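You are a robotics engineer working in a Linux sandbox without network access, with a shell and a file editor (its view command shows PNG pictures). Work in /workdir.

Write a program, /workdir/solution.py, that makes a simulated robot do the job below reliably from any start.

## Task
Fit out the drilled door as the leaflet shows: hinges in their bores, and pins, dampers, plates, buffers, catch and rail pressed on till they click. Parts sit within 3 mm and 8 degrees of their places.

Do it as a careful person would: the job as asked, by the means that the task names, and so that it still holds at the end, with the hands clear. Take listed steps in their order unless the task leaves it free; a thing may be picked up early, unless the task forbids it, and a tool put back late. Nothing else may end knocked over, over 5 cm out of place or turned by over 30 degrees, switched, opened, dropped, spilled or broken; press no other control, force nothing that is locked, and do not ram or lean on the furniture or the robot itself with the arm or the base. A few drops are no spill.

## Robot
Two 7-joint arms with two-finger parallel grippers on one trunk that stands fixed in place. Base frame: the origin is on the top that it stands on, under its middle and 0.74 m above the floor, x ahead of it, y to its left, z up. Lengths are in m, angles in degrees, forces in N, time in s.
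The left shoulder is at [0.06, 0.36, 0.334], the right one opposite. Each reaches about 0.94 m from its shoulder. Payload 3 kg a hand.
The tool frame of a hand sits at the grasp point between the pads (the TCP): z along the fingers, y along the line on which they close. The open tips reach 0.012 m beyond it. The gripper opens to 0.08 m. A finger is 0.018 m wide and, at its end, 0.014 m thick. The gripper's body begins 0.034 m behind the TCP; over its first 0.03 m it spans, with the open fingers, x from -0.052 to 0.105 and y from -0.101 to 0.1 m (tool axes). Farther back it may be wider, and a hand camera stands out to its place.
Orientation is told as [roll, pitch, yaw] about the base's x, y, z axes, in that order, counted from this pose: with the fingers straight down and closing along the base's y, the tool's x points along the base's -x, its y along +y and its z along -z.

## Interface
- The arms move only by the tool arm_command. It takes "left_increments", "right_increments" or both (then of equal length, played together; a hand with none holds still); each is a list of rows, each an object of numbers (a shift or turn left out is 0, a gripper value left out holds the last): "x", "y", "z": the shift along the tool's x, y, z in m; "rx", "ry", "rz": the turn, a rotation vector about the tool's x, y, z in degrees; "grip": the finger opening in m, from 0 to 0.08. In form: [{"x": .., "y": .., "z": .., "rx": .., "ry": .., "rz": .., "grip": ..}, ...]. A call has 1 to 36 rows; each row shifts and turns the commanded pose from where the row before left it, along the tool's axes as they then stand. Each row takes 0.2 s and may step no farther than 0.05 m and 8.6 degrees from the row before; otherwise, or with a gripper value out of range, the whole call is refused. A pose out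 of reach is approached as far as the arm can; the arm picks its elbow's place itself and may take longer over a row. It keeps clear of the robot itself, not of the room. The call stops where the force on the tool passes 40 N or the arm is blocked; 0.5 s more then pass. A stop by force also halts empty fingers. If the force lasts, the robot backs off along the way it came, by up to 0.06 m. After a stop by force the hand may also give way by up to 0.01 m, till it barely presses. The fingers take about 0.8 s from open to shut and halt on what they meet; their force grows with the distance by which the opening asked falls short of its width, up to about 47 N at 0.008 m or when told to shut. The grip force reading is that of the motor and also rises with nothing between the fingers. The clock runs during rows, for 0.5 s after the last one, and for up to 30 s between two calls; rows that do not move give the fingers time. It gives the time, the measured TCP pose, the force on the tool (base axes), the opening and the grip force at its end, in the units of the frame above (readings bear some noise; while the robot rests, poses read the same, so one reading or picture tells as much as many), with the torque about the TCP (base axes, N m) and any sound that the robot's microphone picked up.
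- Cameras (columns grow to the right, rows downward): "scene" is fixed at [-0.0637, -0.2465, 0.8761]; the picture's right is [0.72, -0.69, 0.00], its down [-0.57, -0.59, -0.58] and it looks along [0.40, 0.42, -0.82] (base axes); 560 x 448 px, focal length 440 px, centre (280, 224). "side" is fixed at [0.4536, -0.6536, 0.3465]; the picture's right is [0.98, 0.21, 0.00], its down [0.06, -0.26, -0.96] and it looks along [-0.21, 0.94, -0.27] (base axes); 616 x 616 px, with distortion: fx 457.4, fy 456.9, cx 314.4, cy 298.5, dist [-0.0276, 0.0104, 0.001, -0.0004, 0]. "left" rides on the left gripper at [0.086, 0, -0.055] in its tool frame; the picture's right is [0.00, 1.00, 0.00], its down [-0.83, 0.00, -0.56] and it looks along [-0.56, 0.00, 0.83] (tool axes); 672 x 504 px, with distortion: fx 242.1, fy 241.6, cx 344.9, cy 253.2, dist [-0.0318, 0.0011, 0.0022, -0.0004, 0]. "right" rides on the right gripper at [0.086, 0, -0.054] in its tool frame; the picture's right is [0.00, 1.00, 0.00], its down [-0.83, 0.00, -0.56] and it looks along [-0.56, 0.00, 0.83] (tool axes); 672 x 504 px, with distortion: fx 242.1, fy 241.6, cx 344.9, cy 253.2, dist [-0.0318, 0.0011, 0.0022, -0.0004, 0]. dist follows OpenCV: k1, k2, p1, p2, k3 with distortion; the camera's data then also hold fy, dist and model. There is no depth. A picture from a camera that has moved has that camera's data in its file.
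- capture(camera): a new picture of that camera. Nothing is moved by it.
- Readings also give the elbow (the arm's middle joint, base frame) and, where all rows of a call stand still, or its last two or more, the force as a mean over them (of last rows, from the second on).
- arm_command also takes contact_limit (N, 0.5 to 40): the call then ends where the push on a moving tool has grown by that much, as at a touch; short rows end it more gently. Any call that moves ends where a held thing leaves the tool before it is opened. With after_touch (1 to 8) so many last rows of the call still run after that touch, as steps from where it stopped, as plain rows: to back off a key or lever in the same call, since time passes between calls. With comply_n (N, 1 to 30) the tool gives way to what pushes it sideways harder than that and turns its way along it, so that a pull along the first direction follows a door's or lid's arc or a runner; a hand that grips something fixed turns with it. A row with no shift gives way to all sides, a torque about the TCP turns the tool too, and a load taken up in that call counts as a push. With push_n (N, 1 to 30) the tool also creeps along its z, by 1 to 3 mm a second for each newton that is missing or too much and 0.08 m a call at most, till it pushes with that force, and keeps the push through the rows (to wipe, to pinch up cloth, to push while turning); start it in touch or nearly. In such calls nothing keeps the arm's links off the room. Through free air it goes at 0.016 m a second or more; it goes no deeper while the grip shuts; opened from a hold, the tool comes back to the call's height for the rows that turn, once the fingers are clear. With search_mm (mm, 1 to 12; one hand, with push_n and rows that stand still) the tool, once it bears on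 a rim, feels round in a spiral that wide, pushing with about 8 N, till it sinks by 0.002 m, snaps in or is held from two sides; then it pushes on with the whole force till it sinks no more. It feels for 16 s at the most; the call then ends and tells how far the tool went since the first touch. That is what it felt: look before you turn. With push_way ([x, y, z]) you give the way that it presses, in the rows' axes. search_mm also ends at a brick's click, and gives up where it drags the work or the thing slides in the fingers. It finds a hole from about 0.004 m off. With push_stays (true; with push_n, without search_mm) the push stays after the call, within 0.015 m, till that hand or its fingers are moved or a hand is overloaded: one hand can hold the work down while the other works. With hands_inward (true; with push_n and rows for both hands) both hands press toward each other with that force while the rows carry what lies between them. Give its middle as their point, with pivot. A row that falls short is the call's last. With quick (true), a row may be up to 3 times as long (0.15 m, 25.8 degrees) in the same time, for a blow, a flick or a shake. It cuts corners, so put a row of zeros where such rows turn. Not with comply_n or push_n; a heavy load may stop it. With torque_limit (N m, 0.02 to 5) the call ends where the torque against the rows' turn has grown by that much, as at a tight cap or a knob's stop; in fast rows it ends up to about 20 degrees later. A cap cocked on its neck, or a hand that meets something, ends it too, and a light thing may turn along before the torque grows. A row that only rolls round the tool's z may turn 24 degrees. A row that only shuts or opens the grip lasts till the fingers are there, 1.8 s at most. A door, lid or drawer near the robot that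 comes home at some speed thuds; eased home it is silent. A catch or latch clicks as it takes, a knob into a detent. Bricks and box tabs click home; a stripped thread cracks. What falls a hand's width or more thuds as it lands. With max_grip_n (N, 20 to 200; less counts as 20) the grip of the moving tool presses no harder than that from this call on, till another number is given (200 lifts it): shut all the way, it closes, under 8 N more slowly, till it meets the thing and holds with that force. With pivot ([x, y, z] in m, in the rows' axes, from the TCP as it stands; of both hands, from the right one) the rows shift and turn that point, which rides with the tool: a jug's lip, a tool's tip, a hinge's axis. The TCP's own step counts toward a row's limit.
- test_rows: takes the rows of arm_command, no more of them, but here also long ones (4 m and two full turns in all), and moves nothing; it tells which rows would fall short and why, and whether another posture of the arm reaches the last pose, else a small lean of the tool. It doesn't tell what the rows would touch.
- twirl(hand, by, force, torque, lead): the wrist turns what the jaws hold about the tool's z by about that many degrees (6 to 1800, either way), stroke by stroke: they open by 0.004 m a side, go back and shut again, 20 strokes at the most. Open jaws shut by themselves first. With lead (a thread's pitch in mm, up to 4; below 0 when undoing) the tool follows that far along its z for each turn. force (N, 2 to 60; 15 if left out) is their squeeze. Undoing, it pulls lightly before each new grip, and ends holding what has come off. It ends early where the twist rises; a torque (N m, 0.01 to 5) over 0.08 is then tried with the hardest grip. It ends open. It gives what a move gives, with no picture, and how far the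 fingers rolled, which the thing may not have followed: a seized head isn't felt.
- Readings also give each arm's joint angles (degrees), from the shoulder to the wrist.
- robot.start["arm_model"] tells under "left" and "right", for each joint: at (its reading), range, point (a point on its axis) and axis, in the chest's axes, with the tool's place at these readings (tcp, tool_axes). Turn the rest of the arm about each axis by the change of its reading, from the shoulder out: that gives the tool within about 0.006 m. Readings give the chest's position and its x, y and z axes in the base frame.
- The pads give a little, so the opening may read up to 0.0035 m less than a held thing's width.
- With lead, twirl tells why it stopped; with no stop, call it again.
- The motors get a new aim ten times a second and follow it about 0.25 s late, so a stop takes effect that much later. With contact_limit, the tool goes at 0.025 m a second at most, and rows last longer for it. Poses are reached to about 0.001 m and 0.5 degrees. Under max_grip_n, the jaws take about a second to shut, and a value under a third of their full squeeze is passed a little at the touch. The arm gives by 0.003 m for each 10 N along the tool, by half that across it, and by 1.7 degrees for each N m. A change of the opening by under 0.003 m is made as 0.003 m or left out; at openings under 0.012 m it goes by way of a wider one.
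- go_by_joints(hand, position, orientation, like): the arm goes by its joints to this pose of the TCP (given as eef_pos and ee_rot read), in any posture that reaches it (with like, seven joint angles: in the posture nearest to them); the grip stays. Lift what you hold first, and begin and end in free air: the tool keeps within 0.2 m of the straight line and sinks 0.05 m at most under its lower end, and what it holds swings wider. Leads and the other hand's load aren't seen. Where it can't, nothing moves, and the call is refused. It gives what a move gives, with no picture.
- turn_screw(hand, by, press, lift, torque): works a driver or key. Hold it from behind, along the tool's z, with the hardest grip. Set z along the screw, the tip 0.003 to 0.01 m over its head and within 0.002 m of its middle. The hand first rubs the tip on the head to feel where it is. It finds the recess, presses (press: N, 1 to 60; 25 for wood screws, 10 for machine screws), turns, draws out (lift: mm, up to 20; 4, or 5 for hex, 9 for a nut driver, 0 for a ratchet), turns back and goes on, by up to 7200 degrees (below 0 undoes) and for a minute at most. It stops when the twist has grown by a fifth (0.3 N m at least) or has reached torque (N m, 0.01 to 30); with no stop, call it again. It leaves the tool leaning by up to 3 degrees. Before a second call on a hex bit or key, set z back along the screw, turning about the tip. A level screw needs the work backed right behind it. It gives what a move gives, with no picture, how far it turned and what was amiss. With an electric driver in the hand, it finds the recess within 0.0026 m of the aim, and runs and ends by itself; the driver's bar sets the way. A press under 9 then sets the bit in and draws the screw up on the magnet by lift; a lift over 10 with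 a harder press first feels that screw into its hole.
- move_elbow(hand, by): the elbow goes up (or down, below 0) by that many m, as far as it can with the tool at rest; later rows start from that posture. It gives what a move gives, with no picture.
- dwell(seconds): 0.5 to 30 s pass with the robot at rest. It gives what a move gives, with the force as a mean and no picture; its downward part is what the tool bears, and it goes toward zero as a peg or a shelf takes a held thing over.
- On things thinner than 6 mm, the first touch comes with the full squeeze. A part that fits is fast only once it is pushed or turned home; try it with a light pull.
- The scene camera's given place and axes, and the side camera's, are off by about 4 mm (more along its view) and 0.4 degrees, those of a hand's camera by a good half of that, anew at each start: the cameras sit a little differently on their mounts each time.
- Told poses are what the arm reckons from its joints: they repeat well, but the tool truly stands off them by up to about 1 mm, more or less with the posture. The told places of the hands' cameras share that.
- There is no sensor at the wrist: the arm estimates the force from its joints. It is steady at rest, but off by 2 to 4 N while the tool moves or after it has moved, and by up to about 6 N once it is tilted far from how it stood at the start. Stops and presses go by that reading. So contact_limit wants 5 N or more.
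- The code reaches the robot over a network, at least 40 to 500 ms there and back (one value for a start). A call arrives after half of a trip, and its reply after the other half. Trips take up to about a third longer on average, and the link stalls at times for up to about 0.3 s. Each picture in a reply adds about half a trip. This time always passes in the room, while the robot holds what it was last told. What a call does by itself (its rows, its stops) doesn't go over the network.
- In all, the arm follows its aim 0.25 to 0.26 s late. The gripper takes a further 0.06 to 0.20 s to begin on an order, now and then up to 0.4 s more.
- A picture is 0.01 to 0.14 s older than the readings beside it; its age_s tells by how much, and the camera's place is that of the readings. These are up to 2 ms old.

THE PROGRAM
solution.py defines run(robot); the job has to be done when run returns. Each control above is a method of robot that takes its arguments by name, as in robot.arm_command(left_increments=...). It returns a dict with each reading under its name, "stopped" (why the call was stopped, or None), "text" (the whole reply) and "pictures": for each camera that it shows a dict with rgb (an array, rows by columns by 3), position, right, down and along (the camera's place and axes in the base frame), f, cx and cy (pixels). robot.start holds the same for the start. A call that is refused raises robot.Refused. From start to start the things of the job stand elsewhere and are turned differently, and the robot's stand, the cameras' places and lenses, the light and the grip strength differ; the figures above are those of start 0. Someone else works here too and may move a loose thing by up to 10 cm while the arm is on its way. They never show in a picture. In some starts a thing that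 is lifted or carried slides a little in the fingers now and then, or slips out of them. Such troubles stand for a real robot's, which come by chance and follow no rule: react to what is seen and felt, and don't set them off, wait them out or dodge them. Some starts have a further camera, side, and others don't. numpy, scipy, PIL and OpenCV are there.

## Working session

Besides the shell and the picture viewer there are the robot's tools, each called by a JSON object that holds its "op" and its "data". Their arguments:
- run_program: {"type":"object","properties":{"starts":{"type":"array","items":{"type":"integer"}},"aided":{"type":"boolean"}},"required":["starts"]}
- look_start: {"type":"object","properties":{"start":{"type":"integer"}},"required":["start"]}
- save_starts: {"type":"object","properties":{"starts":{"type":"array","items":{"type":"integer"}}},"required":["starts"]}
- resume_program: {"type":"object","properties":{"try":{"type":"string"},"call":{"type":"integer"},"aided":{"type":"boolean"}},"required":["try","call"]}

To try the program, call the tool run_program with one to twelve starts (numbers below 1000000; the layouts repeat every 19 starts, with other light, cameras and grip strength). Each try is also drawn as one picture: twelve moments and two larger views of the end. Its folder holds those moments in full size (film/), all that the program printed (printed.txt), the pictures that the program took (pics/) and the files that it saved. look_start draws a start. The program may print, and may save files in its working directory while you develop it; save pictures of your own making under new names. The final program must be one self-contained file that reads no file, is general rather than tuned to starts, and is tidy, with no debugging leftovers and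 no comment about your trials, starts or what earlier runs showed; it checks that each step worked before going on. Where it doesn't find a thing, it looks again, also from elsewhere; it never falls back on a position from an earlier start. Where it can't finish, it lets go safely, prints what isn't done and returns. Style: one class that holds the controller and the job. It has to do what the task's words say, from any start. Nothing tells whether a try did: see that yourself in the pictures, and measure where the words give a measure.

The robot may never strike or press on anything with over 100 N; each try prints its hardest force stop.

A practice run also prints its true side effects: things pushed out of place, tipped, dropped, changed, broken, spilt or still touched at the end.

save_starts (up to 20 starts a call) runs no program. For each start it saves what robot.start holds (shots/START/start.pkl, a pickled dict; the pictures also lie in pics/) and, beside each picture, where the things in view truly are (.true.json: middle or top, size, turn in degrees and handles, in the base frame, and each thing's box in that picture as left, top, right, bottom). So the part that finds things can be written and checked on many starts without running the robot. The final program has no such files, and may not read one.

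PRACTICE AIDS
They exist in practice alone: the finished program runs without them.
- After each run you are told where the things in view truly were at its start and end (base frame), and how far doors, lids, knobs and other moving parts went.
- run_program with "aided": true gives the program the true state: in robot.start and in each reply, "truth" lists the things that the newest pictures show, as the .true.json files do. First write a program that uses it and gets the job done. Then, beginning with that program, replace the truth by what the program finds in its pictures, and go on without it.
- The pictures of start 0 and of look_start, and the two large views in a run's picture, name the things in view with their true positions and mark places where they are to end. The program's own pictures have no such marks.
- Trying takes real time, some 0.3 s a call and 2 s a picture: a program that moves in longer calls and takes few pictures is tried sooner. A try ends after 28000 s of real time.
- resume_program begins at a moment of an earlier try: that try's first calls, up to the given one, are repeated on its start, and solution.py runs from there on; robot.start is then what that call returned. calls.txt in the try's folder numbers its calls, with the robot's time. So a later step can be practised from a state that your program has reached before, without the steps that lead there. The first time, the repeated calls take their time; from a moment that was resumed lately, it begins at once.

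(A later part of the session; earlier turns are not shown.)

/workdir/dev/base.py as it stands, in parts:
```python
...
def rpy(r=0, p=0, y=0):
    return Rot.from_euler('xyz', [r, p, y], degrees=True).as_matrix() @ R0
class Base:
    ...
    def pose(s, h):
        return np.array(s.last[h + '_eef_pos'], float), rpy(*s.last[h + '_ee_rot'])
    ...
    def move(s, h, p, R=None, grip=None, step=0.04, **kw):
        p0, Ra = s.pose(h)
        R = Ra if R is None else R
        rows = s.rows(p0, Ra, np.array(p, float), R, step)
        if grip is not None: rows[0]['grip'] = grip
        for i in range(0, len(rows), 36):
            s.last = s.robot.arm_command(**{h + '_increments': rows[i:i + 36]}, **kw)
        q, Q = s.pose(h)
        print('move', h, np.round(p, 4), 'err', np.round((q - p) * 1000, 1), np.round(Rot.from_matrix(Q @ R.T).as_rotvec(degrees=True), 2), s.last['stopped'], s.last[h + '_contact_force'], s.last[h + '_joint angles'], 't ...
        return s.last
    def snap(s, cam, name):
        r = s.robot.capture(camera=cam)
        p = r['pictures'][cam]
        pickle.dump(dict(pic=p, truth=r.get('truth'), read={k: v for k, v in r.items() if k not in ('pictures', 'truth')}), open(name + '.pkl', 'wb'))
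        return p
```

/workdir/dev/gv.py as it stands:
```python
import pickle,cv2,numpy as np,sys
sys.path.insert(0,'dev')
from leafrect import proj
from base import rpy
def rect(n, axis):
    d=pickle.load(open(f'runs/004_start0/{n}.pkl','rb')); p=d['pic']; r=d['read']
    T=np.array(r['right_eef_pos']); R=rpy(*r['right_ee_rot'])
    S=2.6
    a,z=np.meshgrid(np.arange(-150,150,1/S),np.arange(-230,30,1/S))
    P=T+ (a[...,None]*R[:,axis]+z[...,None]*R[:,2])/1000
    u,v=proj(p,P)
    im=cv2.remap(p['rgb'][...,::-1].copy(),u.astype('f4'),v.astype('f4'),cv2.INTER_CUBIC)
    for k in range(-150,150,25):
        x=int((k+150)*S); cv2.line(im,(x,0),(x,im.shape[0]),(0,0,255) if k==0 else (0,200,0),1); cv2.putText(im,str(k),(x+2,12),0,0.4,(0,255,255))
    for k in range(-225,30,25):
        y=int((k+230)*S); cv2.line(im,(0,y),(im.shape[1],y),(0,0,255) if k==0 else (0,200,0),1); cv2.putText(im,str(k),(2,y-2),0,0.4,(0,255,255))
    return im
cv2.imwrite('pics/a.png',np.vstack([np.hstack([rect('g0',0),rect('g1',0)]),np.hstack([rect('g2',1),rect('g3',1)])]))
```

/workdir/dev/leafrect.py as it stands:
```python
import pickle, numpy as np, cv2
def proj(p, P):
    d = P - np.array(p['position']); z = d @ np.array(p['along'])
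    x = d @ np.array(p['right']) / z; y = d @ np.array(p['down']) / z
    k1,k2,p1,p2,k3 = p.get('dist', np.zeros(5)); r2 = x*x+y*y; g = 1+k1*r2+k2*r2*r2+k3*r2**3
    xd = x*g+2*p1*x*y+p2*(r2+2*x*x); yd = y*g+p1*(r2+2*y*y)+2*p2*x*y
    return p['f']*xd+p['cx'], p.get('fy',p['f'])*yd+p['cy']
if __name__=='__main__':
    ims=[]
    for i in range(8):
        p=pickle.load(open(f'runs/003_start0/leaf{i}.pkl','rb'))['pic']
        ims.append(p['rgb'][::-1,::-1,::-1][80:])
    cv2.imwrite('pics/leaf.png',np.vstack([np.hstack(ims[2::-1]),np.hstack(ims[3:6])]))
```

View /workdir/pics/a.png

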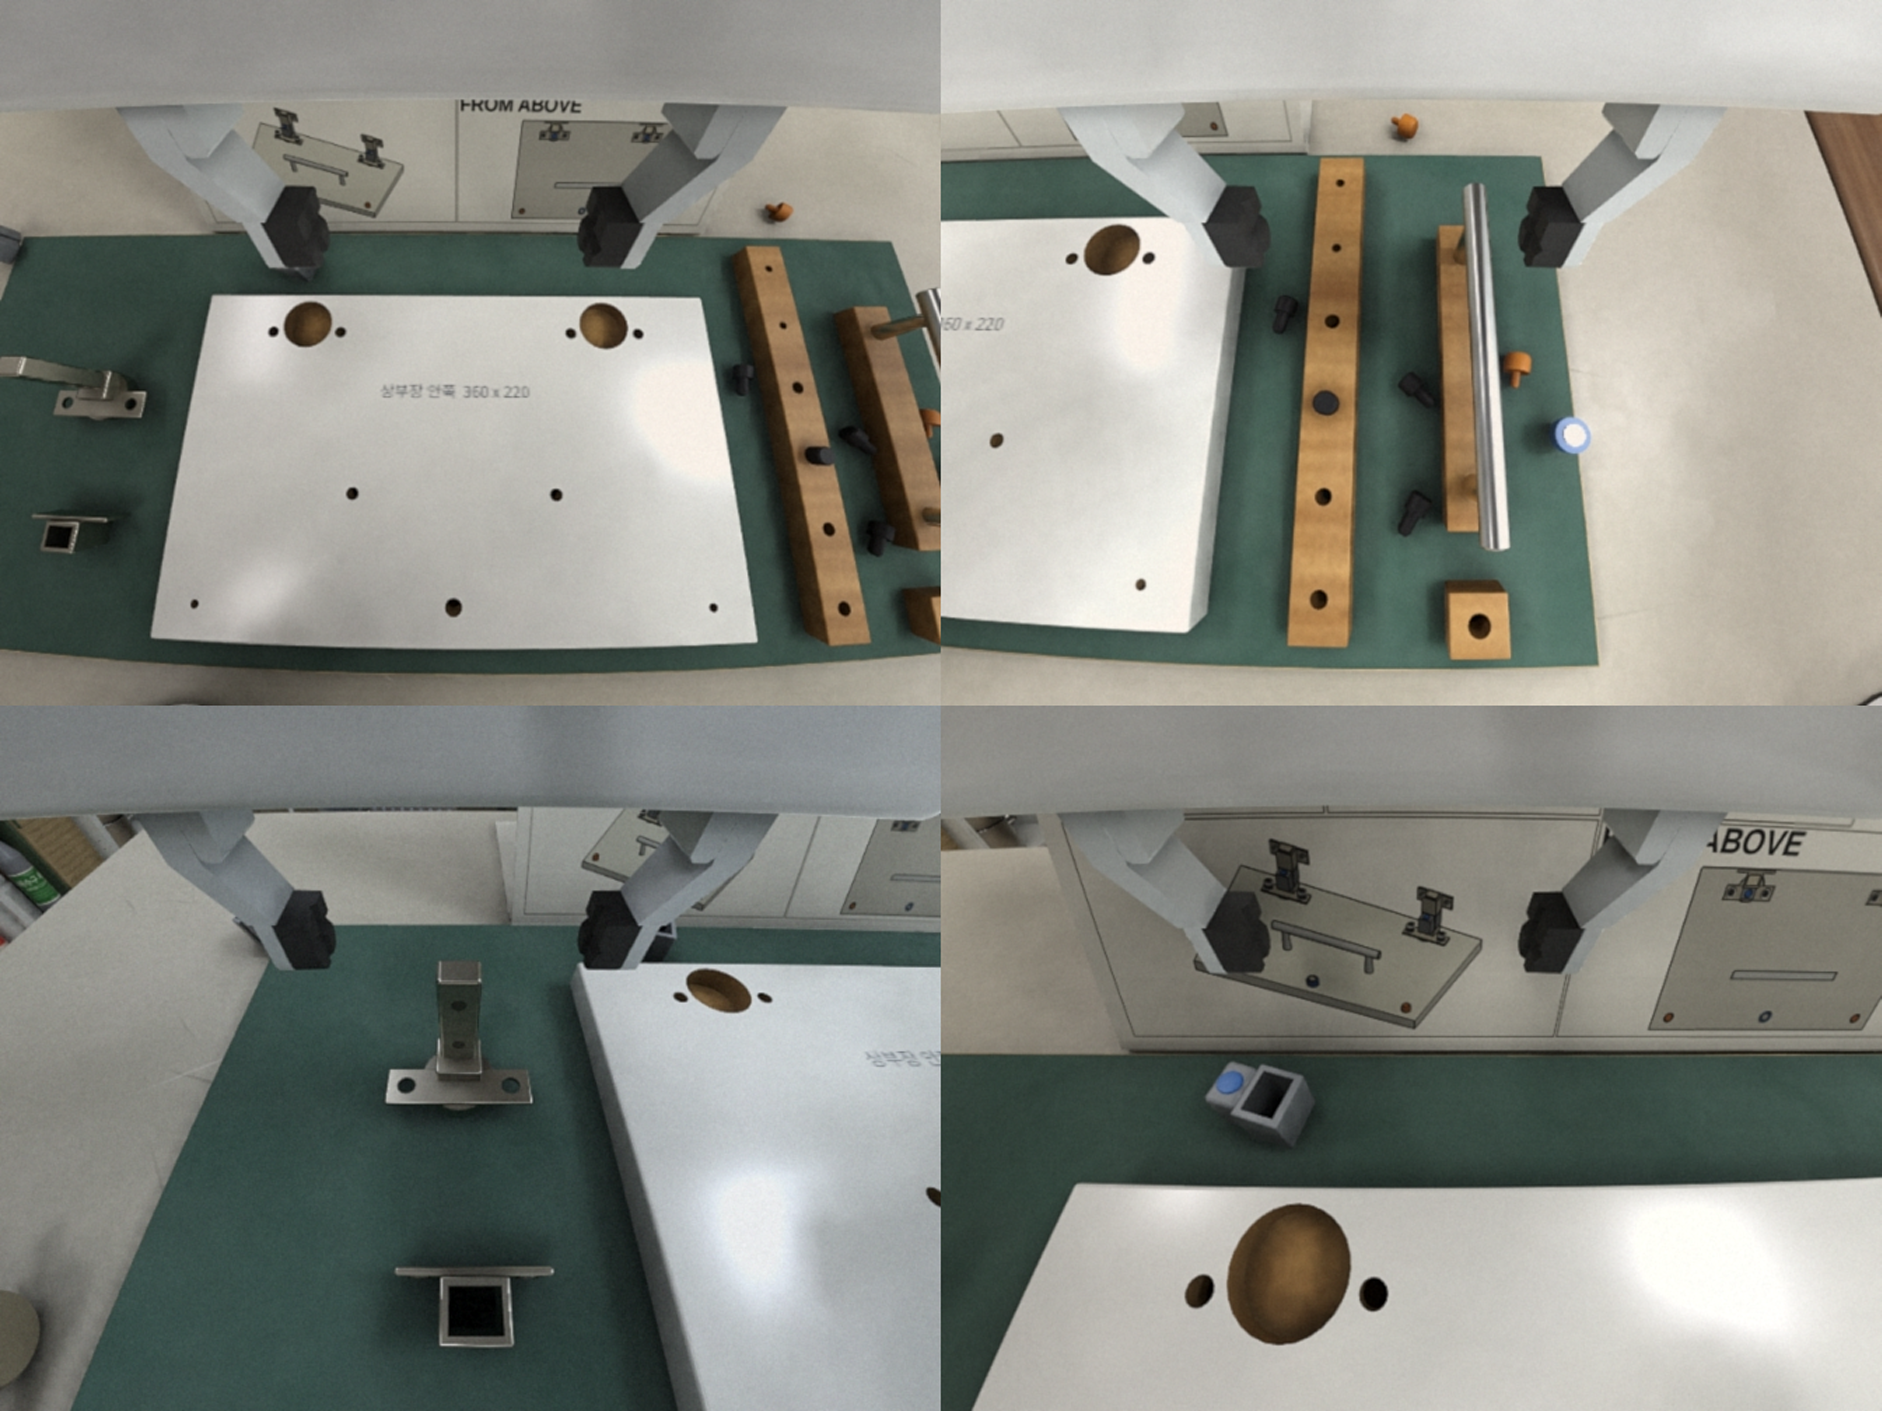

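```bash
cd /workdir; python3 -c "
import pickle
print(pickle.load(open('runs/004_start0/g1h.pkl','rb'))['read'])"; sed -i "s/T=np.array(r\['right_eef_pos'\]); R=rpy(\*r\['right_ee_rot'\])/T=np.array([0.39,-0.33,0.17]); R=rpy(0,0,12 if axis==0 else 102)/" dev/gv.py; python3 dev/gv.py && echo ok
```

```text
{'stopped': None, 'text': 'taken', 'taken': ''}
ok
```

View /workdir/pics/a.png

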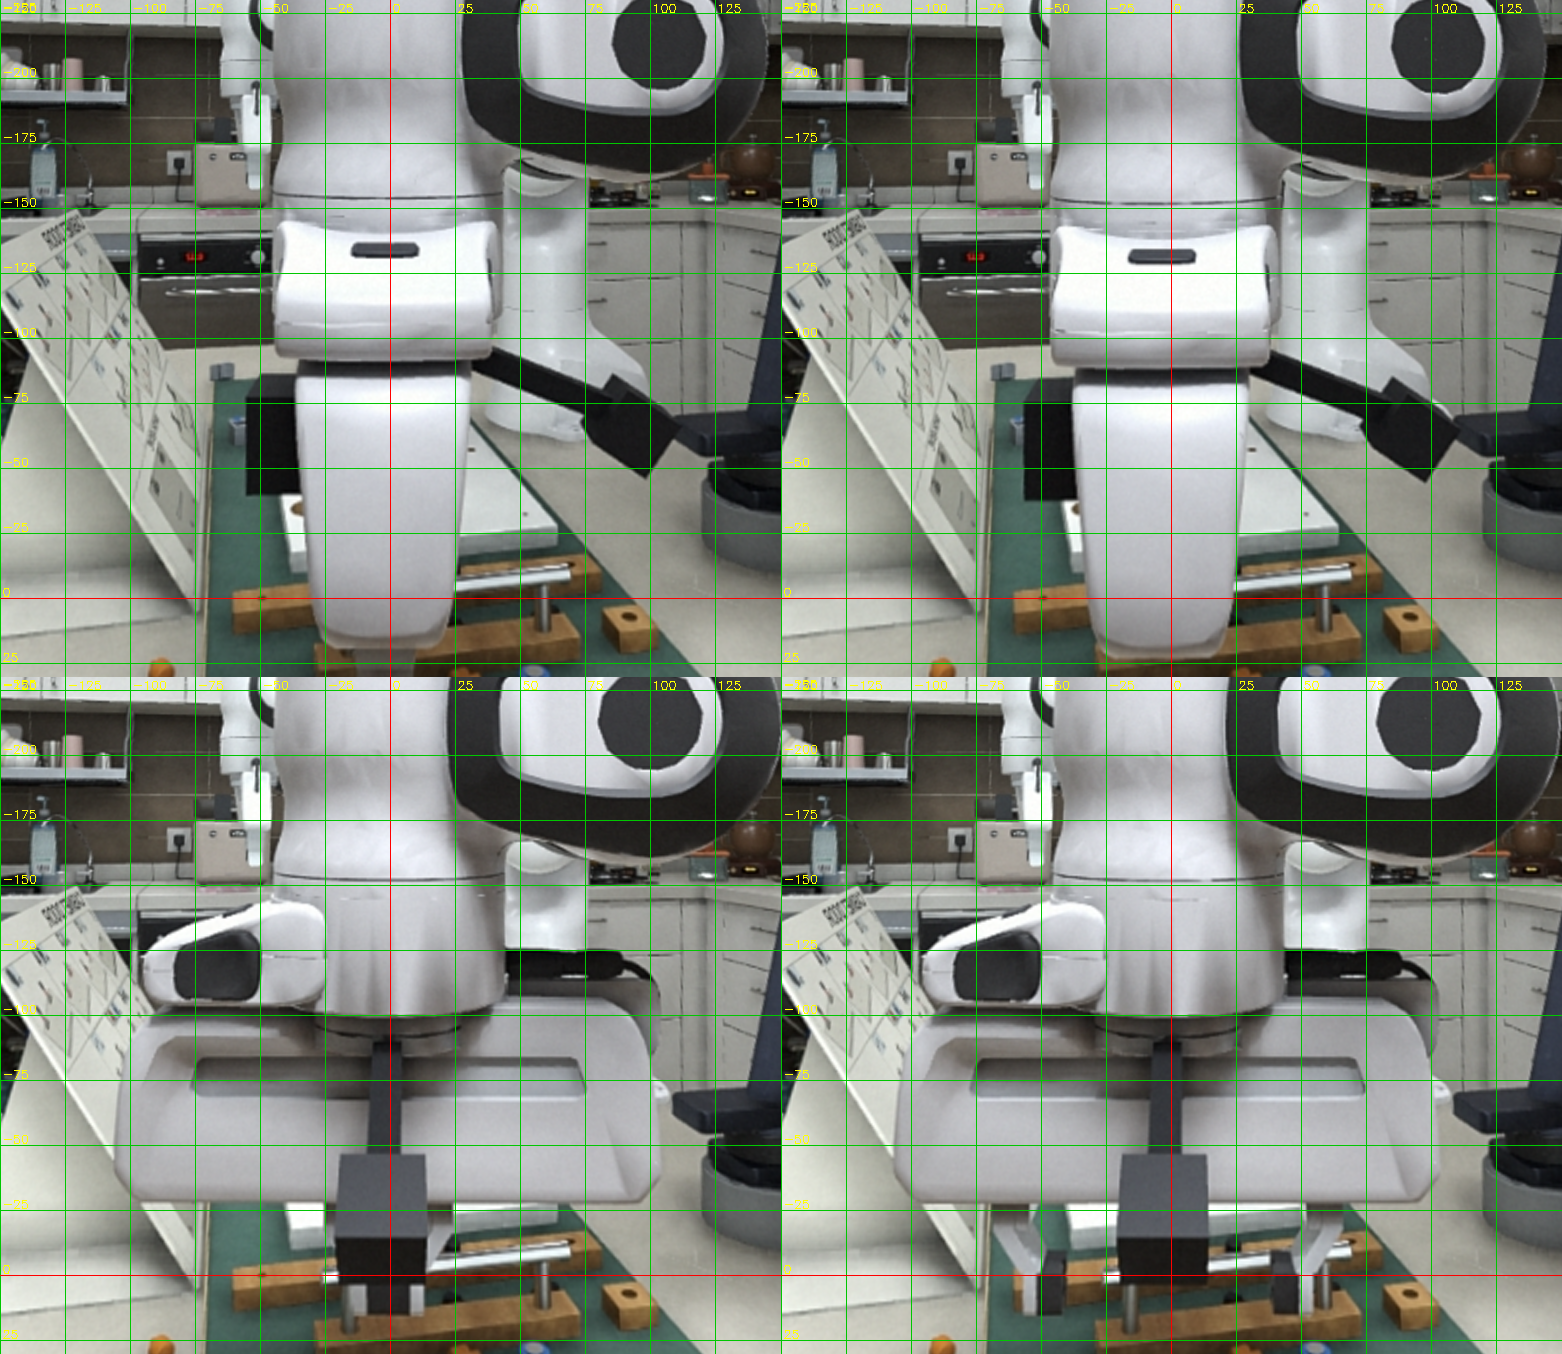

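```bash
cd /workdir
cat > dev/kin.py <<'EOF'
import numpy as np, pickle
from scipy.spatial.transform import Rotation as Rot
class Arm:
    def __init__(s, m, chest):
        s.at=np.array(m['at']); s.rng=np.array(m['range']); s.pt=np.array(m['point'])+chest
        s.ax=np.array(m['axis']); s.ax/=np.linalg.norm(s.ax,axis=1)[:,None]
        s.tcp=np.array(m['tcp'])+chest; s.R=np.array(m['tool_axes'])
    def fk(s,q):
        R=np.eye(3); t=np.zeros(3); P=[];A=[]
        for i in range(7):
            P.append(R@s.pt[i]+t); A.append(R@s.ax[i])
            r=Rot.from_rotvec(s.ax[i]*np.radians(q[i]-s.at[i])).as_matrix()
            t=t+R@(s.pt[i]-r@s.pt[i]); R=R@r
        return R@s.tcp+t, R@s.R.T, np.array(P), np.array(A)
if __name__=='__main__':
    np.set_printoptions(precision=4,suppress=True)
    for st in (0,5):
      d=pickle.load(open(f'shots/{st}/start.pkl','rb'))
      for h in ('left','right'):
        a=Arm(d['arm_model'][h],np.array(d['chest position']))
        p,R,P,A=a.fk(np.zeros(7)); print(h,p,R,P,A,sep='\n')
      print(a.fk([56.2, 74.3, 3.4, 25.5, -3.4, 79.9, 57.8])[0], a.fk([35.3, 4.5, 6.5, 147.7, 18.4, 44.6, 26.7])[0])
EOF
python3 dev/kin.py | head -48;  python3 dev/kin.py | tail -1
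```

```text
left
[-0.0277  0.3601  1.2409]
[[ 1.      0.0001 -0.0001]
 [-0.0001  1.      0.0001]
 [ 0.0001 -0.0001  1.    ]]
[[ 0.0603  0.3601  0.3339]
 [ 0.0603  0.3601  0.3339]
 [ 0.0604  0.3601  0.6499]
 [ 0.1428  0.3601  0.6499]
 [ 0.0603  0.3601  1.0338]
 [ 0.0603  0.3601  1.0338]
 [-0.0278  0.3602  1.1409]]
[[ 0.      0.     -1.    ]
 [ 0.      1.      0.    ]
 [-0.0001  0.0001 -1.    ]
 [ 0.0001  1.     -0.    ]
 [ 0.0001 -0.0001 -1.    ]
 [ 0.0002  1.     -0.0002]
 [ 0.0001 -0.0001 -1.    ]]
right
[-0.0277 -0.3599  1.2409]
[[ 1.     -0.0001  0.    ]
 [ 0.0001  1.     -0.    ]
 [-0.      0.      1.    ]]
[[ 0.0603 -0.3599  0.3339]
 [ 0.0603 -0.3599  0.3339]
 [ 0.0604 -0.3599  0.6499]
 [ 0.1428 -0.3599  0.6499]
 [ 0.0603 -0.3599  1.034 ]
 [ 0.0603 -0.3599  1.034 ]
 [-0.0277 -0.3599  1.1409]]
[[ 0.      0.      1.    ]
 [ 0.      1.      0.    ]
 [ 0.0001  0.0001  1.    ]
 [-0.0001  1.     -0.0001]
 [-0.      0.      1.    ]
 [-0.0001  1.     -0.    ]
 [ 0.     -0.      1.    ]]
[0.4996 0.3186 0.1498] [ 0.3305 -0.0809  0.1201]
left
[-0.028   0.36    1.2411]
[[ 1.      0.0002  0.0001]
 [-0.0002  1.      0.0002]
 [-0.0001 -0.0002  1.    ]]
[[ 0.06    0.3599  0.334 ]
 [ 0.06    0.3599  0.334 ]
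 [ 0.06    0.3599  0.6501]
 [ 0.1425  0.3599  0.65  ]
[0.4992 0.3183 0.1498] [ 0.3301 -0.0811  0.1201]
```

```bash
cd /workdir; python3 - <<'EOF'
s=open('dev/base.py').read()
s=s.replace("read={k: v for k, v in r.items() if k not in ('pictures', 'truth')})","pose={h: s.pose(h) for h in ('left','right')}, read={k: v for k, v in s.last.items() if k not in ('pictures', 'truth')})")
s=s.replace("'t', s.last['time'])","'t', s.last['time'], 'wall', round(time.time()-s.t0,1))").replace("s.n = 0","s.n = 0; s.t0 = time.time()")
s+='''
    def up(s, h, z=0.34):
        p, R = s.pose(h); s.move(h, [p[0], p[1], z], R)
    def view(s, h, target, yaw, z, off, name, pitch=0):
        R = Rot.from_euler('z', yaw, degrees=True).as_matrix() @ rpy(0, pitch, 0)
        d = rpy(0, 0, yaw)[:, 0]
        s.move(h, np.array([target[0], target[1], z]) - off * d, R)
        s.snap(h, name)
'''
open('dev/base.py','w').write(s)
EOF
cat > solution.py <<'EOF'
import sys; sys.path.insert(0, '/workdir/dev')
from base import *
def run(robot):
    b = Base(robot)
    b.up('right'); b.up('left')
    b.move('right', [0.40, -0.35, 0.34], rpy())
    b.move('left', [0.40, 0.30, 0.34], rpy())
    k = 0
    for yaw, z in ((0, .12), (-60, .12), (-120, .12), (-60, .06), (0, .06), (60, .06), (60, .12)):
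        b.view('left', (0.37, 0.11), yaw, z, 0.03, 'cal%d' % k); k += 1
    b.view('left', (0.33, 0.0), 0, 0.16, 0.0, 'cal%d' % k, 25); k += 1
    b.view('left', (0.24, 0.0), 0, 0.08, 0.0, 'cal%d' % k, 25); k += 1
    b.move('left', [0.40, 0.10, 0.15], rpy()); b.move('left', [0.50, 0.429, 0.15], rpy())
    for k, yaw in enumerate((-130, -85, -40, 5, 50)):
        b.view('left', (0.484, 0.429), yaw, 0.09, 0.025, 'hinge%d' % k, -10)
    b.move('left', [0.40, 0.449, 0.15], rpy())
    for k, yaw in enumerate((46, 0, -44, -90, -134)):
        b.view('left', (0.346, 0.449), yaw, 0.04, 0.04, 'damp%d' % k)
    p, _ = b.pose('left'); b.up('left', 0.12)
    for k, yaw in enumerate((-119, -74, -29, 16, 61)):
        b.view('left', (0.46, 0.281), yaw, 0.10 if k in (0,1) else 0.06, 0.04, 'plate%d' % k)
    b.up('left', 0.2); b.move('left', [0.40, 0.45, 0.25], rpy())
    b.move('right', [0.36, -0.35, 0.15], rpy())
    for k, yaw in enumerate((0, 45, 90, 135)):
        b.view('right', (0.332, -0.397), yaw, 0.085, 0.04, 'catch%d' % k)
    b.view('right', (0.421, -0.286), 90, 0.085, 0.04, 'buf0')
    b.view('right', (0.421, -0.286), 0, 0.085, 0.06, 'buf1')
    b.view('right', (0.331, -0.215), 0, 0.05, 0.07, 'pin0')
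    b.view('right', (0.331, -0.215), 0, 0.05, 0.02, 'pin1')
EOF
```

```text
(no output)
```

{"op": "run_program", "data": {"starts": [2], "aided": true}}

```text
start 2: the program ran to its end; ended at 88 s after 75 calls; force stops 0; side effects: none; picture: runs/005_start2/film.png
truly, at the start (base frame, m): cup hinge middle [0.484, 0.429, 0.035], turned 140.0 degrees; cup hinge middle [0.358, 0.231, 0.044], turned 98.0 degrees; hinge damper middle [0.346, 0.449, 0.011], turned 136.0 degrees; cross plate middle [0.242, 0.279, 0.021], turned 21.0 degrees; hinge damper middle [0.359, 0.365, 0.02], turned -141.0 degrees; cross plate middle [0.46, 0.281, 0.021], turned 61.0 degrees; locking pin middle [0.315, -0.28, 0.015], turned -91.0 degrees; locking pin middle [0.331, -0.215, 0.015], turned -92.0 degrees; locking pin middle [0.206, -0.287, 0.015], turned 167.0 degrees; locking pin middle [0.275, -0.292, 0.015], turned -118.0 degrees; door buffer middle [0.438, -0.047, 0.016], turned -105.0 degrees; door buffer middle [0.421, -0.286, 0.016], turned 166.0 degrees; catch button middle [0.332, -0.397, 0.011], turned 89.0 degrees; glove rail middle [0.31, -0.32, 0.04], turned 0.0 degrees; door leaflet middle [0.571, -0.014, 0.133], turned -90.0 degrees
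truly, at the end (base frame, m): cup hinge middle [0.484, 0.429, 0.035], turned 140.0 degrees; cup hinge middle [0.358, 0.231, 0.044], turned 98.0 degrees; hinge damper middle [0.346, 0.449, 0.011], turned 136.0 degrees; cross plate middle [0.242, 0.279, 0.021], turned 21.0 degrees; hinge damper middle [0.353, 0.361, 0.02], turned -115.0 degrees; cross plate middle [0.46, 0.281, 0.021], turned 61.0 degrees; locking pin middle [0.314, -0.28, 0.015], turned -180.0 degrees; locking pin middle [0.33, -0.215, 0.015], turned 179.0 degrees; locking pin middle [0.206, -0.286, 0.015], turned 78.0 degrees; locking pin middle [0.274, -0.291, 0.015], turned 153.0 degrees; door buffer middle [0.435, -0.047, 0.016], turned 179.0 degrees; door buffer middle [0.422, -0.283, 0.016], turned 79.0 degrees; catch button middle [0.332, -0.397, 0.011], turned 89.0 degrees; glove rail middle [0.31, -0.32, 0.04], turned 0.0 degrees; green kit board middle [0.31, -0.005, 0.013], turned -90.0 degrees; drilled door middle [0.29, -0.005, 0.018], turned -90.0 degrees
1   ] err [-1.2 -0.4 -0.4] [-0.04  0.14 -0.2 ] None [-0.5, 1.5, 0.2] [109.2, 52.5, -81.1, 149.9, 75.8, 54.2, -152.3] t 59.1 wall 48.7
move left [0.471  0.2425 0.1   ] err [0.9 0.6 0.1] [-0.15  0.16  0.2 ] None [-0.7, 1.5, 1.3] [103.7, 57.4, -79.9, 144.1, 76.7, 58.7, -107.6] t 61.0 wall 50.5
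move left [0.495  0.2616 0.06  ] err [ 0.  -0.5  0.2] [ 0.16 -0.54 -0.1 ] None [-1.1, 0.3, 1.5] [95.4, 63.4, -73.2, 139.6, 84.0, 59.0, -67.8] t 63.1 wall 52.5
move left [0.4985 0.292  0.06  ] err [-0.2 -0.  -0.3] [ 0.16  0.15 -0.1 ] None [-0.6, 1.2, 0.8] [92.1, 65.4, -73.9, 139.7, 84.8, 61.3, -26.8] t 65.0 wall 54.4
move left [0.4794 0.316  0.06  ] err [ 0.4  0.1 -0.3] [-0.3   0.28 -0.1 ] None [0.2, 0.8, 1.0] [92.3, 65.7, -74.8, 143.4, 86.5, 62.2, 14.0] t 66.9 wall 56.2
move left [0.4798 0.3161 0.2   ] err [-1.   0.2  0.1] [ 0.04 -0.14 -0.2 ] None [0.2, 1.8, 0.5] [103.1, 63.2, -99.0, 144.9, 67.1, 73.6, 20.1] t 68.4 wall 57.7
move left [0.4  0.45 0.25] err [-0.7 -0.6  0.5] [-0.1  0.2  0. ] None [0.2, 1.8, 0.6] [105.1, 53.5, -119.8, 156.2, 48.9, 67.7, -52.5] t 70.5 wall 59.0
move right [ 0.36 -0.35  0.15] err [0.2 0.3 0. ] [-0.   0.1  0.1] None [1.0, -0.2, 0.6] [1.6, -21.5, 0.4, 173.8, 0.3, 27.8, 1.7] t 72.2 wall 60.0
move right [ 0.372 -0.397  0.085] err [-0.3 -0.1 -0.3] [0. 0. 0.] None [0.4, -0.1, 0.9] [-2.4, -2.0, -4.6, 171.0, -0.9, 11.1, -6.2] t 74.2 wall 61.1
move right [ 0.3603 -0.3687  0.085 ] err [-1.1  0.3  0.7] [-0.14 -0.14  0.1 ] None [0.9, -0.4, 0.9] [3.5, -4.0, -5.9, 173.6, -2.9, 10.3, -44.6] t 76.1 wall 62.9
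move right [ 0.332 -0.357  0.085] err [ 0.5  0.2 -0.4] [ 0.3 -0.1 -0. ] None [0.1, -0.4, -1.0] [-57.6, -14.8, 76.5, 173.7, 57.3, 17.4, -127.6] t 78.9 wall 65.3
move right [ 0.3037 -0.3687  0.085 ] err [7.5 2.9 0.1] [ 1.00e-02  1.40e-01 -1.19e+01] None [1.5, -0.6, 0.3] [-60.9, -56.8, 93.6, 173.8, 89.4, 56.7, -176.5] t 80.7 wall 67.1
move right [ 0.421 -0.246  0.085] err [ 0.9  0.2 -0.2] [-0.1  0.1 -0.2] None [-1.0, -0.1, 0.0] [-67.7, -60.0, 99.9, 151.9, 83.0, 59.3, -124.9] t 82.5 wall 68.9
move right [ 0.481 -0.286  0.085] err [-0.6 -0.3 -0.2] [-0.1  0.1  0.3] None [-0.3, 1.1, -0.2] [-81.8, -65.7, 101.0, 143.6, 83.2, 64.3, -41.7] t 85.6 wall 71.4
move right [ 0.401 -0.215  0.05 ] err [ 0.   0.5 -0.4] [ 0.   0.  -0.2] None [-0.6, 0.7, 0.0] [-66.7, -56.8, 107.9, 151.6, 87.6, 52.8, -32.0] t 87.2 wall 73.0
move right [ 0.351 -0.215  0.05 ] err [0.7 0.1 0.1] [ 0.1 -0.  -0.1] None [0.2, 0.5, 1.5] [-57.4, -52.1, 107.1, 159.1, 89.8, 49.0, -30.4] t 88.3 wall 74.2
```

```bash
cd /workdir; cat > dev/crop.py <<'EOF'
import pickle,cv2,numpy as np,sys
sys.path.insert(0,'/workdir/dev')
from leafrect import proj
def load(run,n): return pickle.load(open(f'/workdir/runs/{run}/{n}.pkl','rb'))
def crop(p,c,half,S=6,gain=1.0):
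    """virtual pinhole aimed at c, up = world z"""
    c=np.array(c,float); a=c-np.array(p['position']); a/=np.linalg.norm(a)
    r=np.cross(a,[0,0,1.0]); r/=np.linalg.norm(r); d=np.cross(a,r)
    g=np.arange(-half,half,1/S)/1000; X,Y=np.meshgrid(g,g)
    u,v=proj(p,c+X[...,None]*r+Y[...,None]*d)
    im=cv2.remap(np.ascontiguousarray(p['rgb'][...,::-1]),u.astype('f4'),v.astype('f4'),cv2.INTER_CUBIC)
    return np.clip(255*(im/255.)**gain,0,255).astype('u1')
if __name__=='__main__':
    R='005_start2'
    rows=[np.hstack([crop(load(R,f'hinge{k}')['pic'],[.484,.429,.035],45,4,.8) for k in range(5)]),
      np.hstack([crop(load(R,f'damp{k}')['pic'],[.346,.449,.011],22.5,8,.8) for k in range(5)]),
      np.hstack([crop(load(R,f'plate{k}')['pic'],[.46,.281,.021],30,6,.7) for k in range(5)]),
      np.hstack([crop(load(R,n)['pic'],c,18,10,.7) for n,c in (('catch0',[.332,-.397,.011]),('buf0',[.421,-.286,.016]),('buf1',[.421,-.286,.016]),('pin0',[.331,-.215,.015]),('pin1',[.331,-.215,.015]))])]
    cv2.imwrite('pics/a.png',np.vstack(rows))
EOF
python3 dev/crop.py
```

```text
(no output)
```

View /workdir/pics/a.png

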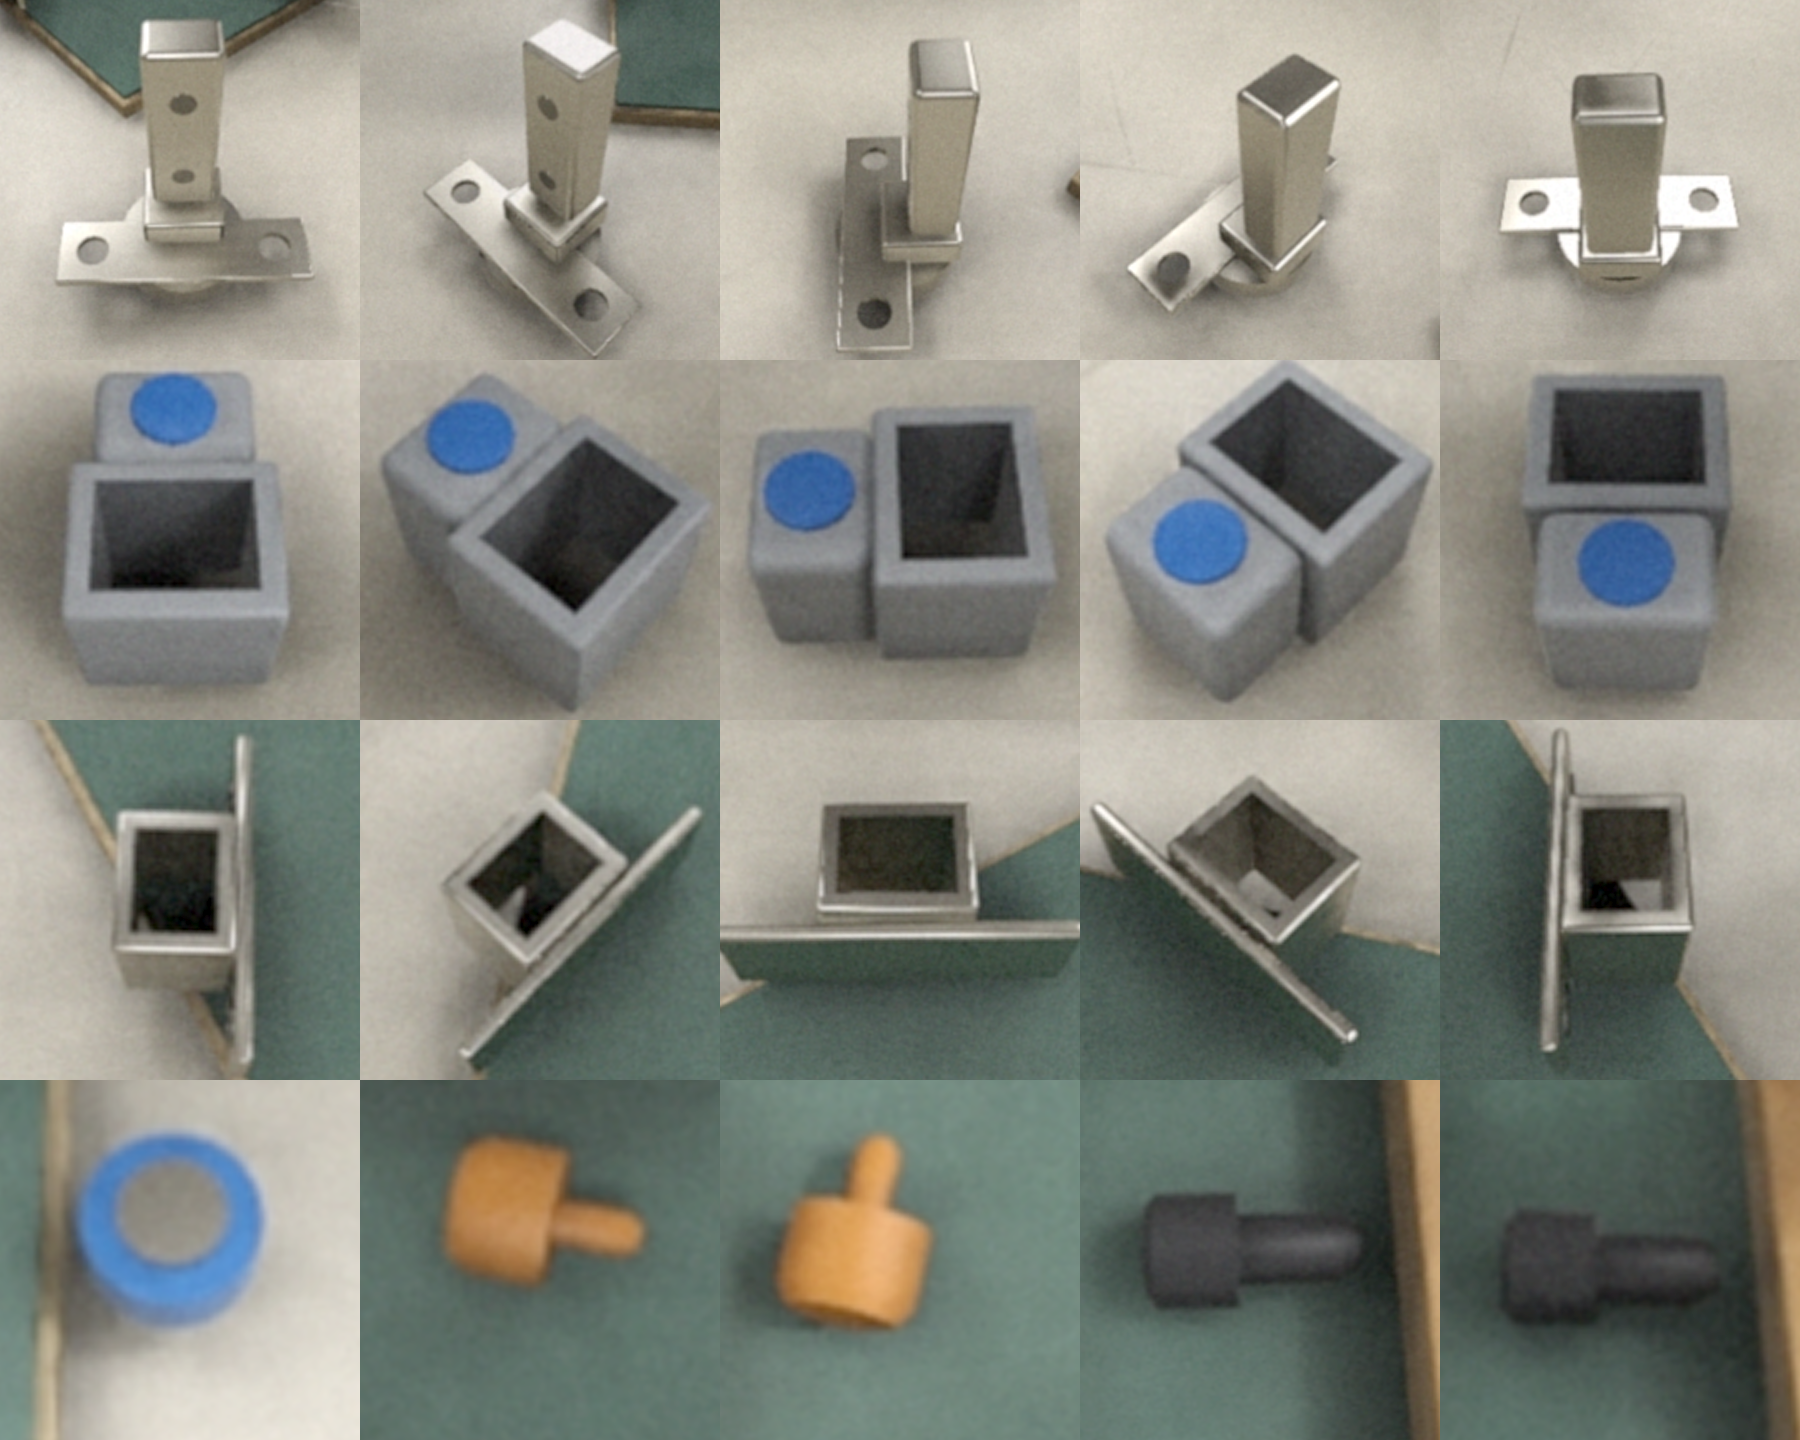

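```bash
cd /workdir; cat > dev/cal0.py <<'EOF'
import pickle,cv2,numpy as np,sys
sys.path.insert(0,'/workdir/dev')
from leafrect import proj
from crop import load
from scipy.optimize import least_squares
from scipy.spatial.transform import Rotation as Rot
from scipy.ndimage import map_coordinates
np.set_printoptions(precision=2,suppress=True,linewidth=150)
def corr(p,c):
    R=np.array([p['right'],p['down'],p['along']]).T
    q=dict(p); q['position']=np.array(p['position'])+R@c[:3]/1000
    R=R@Rot.from_rotvec(c[3:6],degrees=True).as_matrix()
    q['right'],q['down'],q['along']=R.T
    if len(c)>6: q['f']=p['f']*(1+c[6]/100); q['fy']=p['fy']*(1+c[6]/100); q['cx']=p['cx']+c[7]; q['cy']=p['cy']+c[8]
    return q
if __name__=='__main__':
    D=[load('005_start2',f'cal{k}') for k in range(9)]
    H=np.array([[88,110,17.5],[88,-110,17.5],[82,134,3.6],[82,86,3.6],[82,-86,3.6],[82,-134,3.6],[-30,64,3.6],[-30,-64,3.6],[-92,0,4.6],[-92,158,2.6],[-92,-158,2.6]],float)
    C=np.array([290,-5,27.])
    p=D[7]['pic']; g=np.mgrid[130:-130:-.33,200:-200:-.33]
    u,v=proj(p,np.stack([g[0]+290,g[1]-5,27+0*g[0]],-1)/1000)
    cv2.imwrite('pics/a.png',cv2.remap(p['rgb'][...,::-1].copy(),u.astype('f4'),v.astype('f4'),cv2.INTER_CUBIC))
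    c=np.zeros(9); a=np.linspace(0,2*np.pi,24,endpoint=False); N=np.stack([np.cos(a),np.sin(a),0*a],-1)
    for it,w in enumerate((5,4,3,2,1.5,1.5)):
        obs=[]
        for k,d in enumerate(D):
            q=corr(d['pic'],c); I=d['pic']['rgb'][...,2].astype(float)
            for j,h in enumerate(H):
                ctr=C+[h[0],h[1],0]
                u,v=proj(q,ctr/1000)
                if not(25<u<645 and 15<v<295 ) or np.linalg.norm(ctr/1000-q['position'])>.26: continue
                if it==0:
                    G=np.mgrid[-9:9:.3,-9:9:.3]*(1 if j>1 else 3); P=np.stack([G[0],G[1],0*G[0]],-1)+ctr
                    u,v=proj(q,P/1000); s=map_coordinates(I,[v,u],order=1); m=s<0.55*np.median(s) if j>1 else s<.55*np.percentile(s,90)
                    if j<2 or not m.any(): continue
                    ctr=P[m].mean(0)
                t=np.arange(-min(w,h[2]*.8),min(w,2.5),.05); P=ctr+N[:,None]*(h[2]+t)[None,:,None]
                u,v=proj(q,P/1000); s=map_coordinates(I,[v,u],order=1)
                lo=s[:,:3].mean(1,keepdims=True); hi=s[:,-3:].mean(1,keepdims=True)
                i=np.argmax(s>(lo+hi)/2,1); ok=(hi-lo)[:,0]>40
                if ok.mean()<.9: continue
                for n in np.where(ok)[0]: obs.append((k,j,u[n,i[n]],v[n,i[n]]))
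        obs=np.array(obs); K=obs[:,0].astype(int); J=obs[:,1].astype(int)
        def res(x):
            cc=x[:9]; HH=x[10:43].reshape(11,3); off=x[43:].reshape(9,3); r=np.zeros(len(obs))
            for k in range(9):
                m=K==k; q=corr(D[k]['pic'],cc)
                xy=cv2.undistortPoints(obs[m,2:][:,None],np.array([[q['f'],0,q['cx']],[0,q['fy'],q['cy']],[0,0,1]]),np.array(q['dist']))[:,0]
                ray=xy[:,:1]*q['right']+xy[:,1:]*q['down']+q['along']; o=q['position']*1000+off[k]
                P=o+ray*((x[9]-o[2])/ray[:,2:])
                r[m]=np.hypot(*(P[:,:2]-C[:2]-HH[J[m],:2]).T)-HH[J[m],2]
            return np.r_[r,(x[10:43]-H.ravel())*.001,x[43:]*1.0,x[6:9]*float(sys.argv[1])]
        s=least_squares(res,np.r_[c,C[2],H.ravel(),np.zeros(27)],loss='soft_l1',f_scale=.3)
        c=s.x[:9]; C[2]=s.x[9]; H=s.x[10:43].reshape(11,3)
        print(it,len(obs),np.std(s.fun[:len(obs)]),c,C[2])
    print(H,np.bincount(J)//24); print(s.x[43:].reshape(9,3)); np.save('dev/c2left.npy',c)
EOF
python3 dev/cal0.py 0.01;python3 dev/cal0.py 100 | tail -21
```

```text
0 408 0.08115311456112927 [-0.2   1.41  3.37  0.31  0.18  0.1  -0.16 -0.14 -1.15] 31.98669522232588
1 432 0.08267341315139726 [-0.22  1.61  3.46 -0.24  0.14  0.12 -0.43 -0.3   1.63] 31.89895891467912
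2 432 0.08410795291978657 [-0.23  1.62  3.56 -0.3   0.14  0.12 -0.53 -0.32  1.9 ] 31.916610333343076
3 432 0.08464289621314941 [-0.23  1.66  3.54 -0.34  0.15  0.11 -0.6  -0.27  2.02] 32.04241039620394
4 432 0.081403526634622 [-0.24  1.78  3.41 -0.36  0.16  0.1  -0.61 -0.27  2.16] 32.235937342468574
5 432 0.08060983033364134 [-0.25  1.75  3.46 -0.36  0.15  0.1  -0.62 -0.31  2.13] 32.19603131634967
[[  88.    110.     17.5 ]
 [  88.   -110.     17.5 ]
 [  81.48  129.86    3.75]
 [  82.     86.      3.6 ]
 [  82.28  -78.41    3.68]
 [  82.   -134.      3.6 ]
 [ -23.77   65.01    3.7 ]
 [ -23.4   -62.4     3.56]
 [ -86.13    1.13    4.76]
 [ -88.77  155.29    2.37]
 [ -87.66 -152.01    2.32]] [0 0 7 0 1 0 3 1 3 2 1]
[[-0.08 -0.07 -0.01]
 [ 0.22 -0.02 -0.  ]
 [-0.15 -0.04 -0.26]
 [-0.04  0.05  0.22]
 [-0.03  0.14 -0.05]
 [ 0.04 -0.13 -0.14]
 [ 0.04  0.07  0.09]
 [-0.01 -0.01  0.07]
 [ 0.03  0.01  0.06]]
5 432 0.08685813623942999 [ 0.08  0.44  3.82 -0.04  0.07  0.18 -0.   -0.    0.  ] 30.49186619013595
[[  88.    110.     17.5 ]
 [  88.   -110.     17.5 ]
 [  81.51  129.93    3.77]
 [  82.     86.      3.6 ]
 [  82.04  -78.86    3.69]
 [  82.   -134.      3.6 ]
 [ -24.17   64.98    3.71]
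 [ -23.92  -62.6     3.57]
 [ -86.75    1.06    4.78]
 [ -89.12  155.44    2.38]
 [ -88.46 -152.74    2.33]] [0 0 7 0 1 0 3 1 3 2 1]
[[-0.12 -0.01 -0.01]
 [ 0.2   0.05  0.04]
 [-0.14  0.01 -0.22]
 [-0.02 -0.1   0.09]
 [ 0.01  0.09 -0.03]
 [ 0.09 -0.13 -0.12]
 [-0.03  0.06  0.07]
 [-0.02  0.04  0.07]
 [ 0.05 -0.02  0.06]]
```

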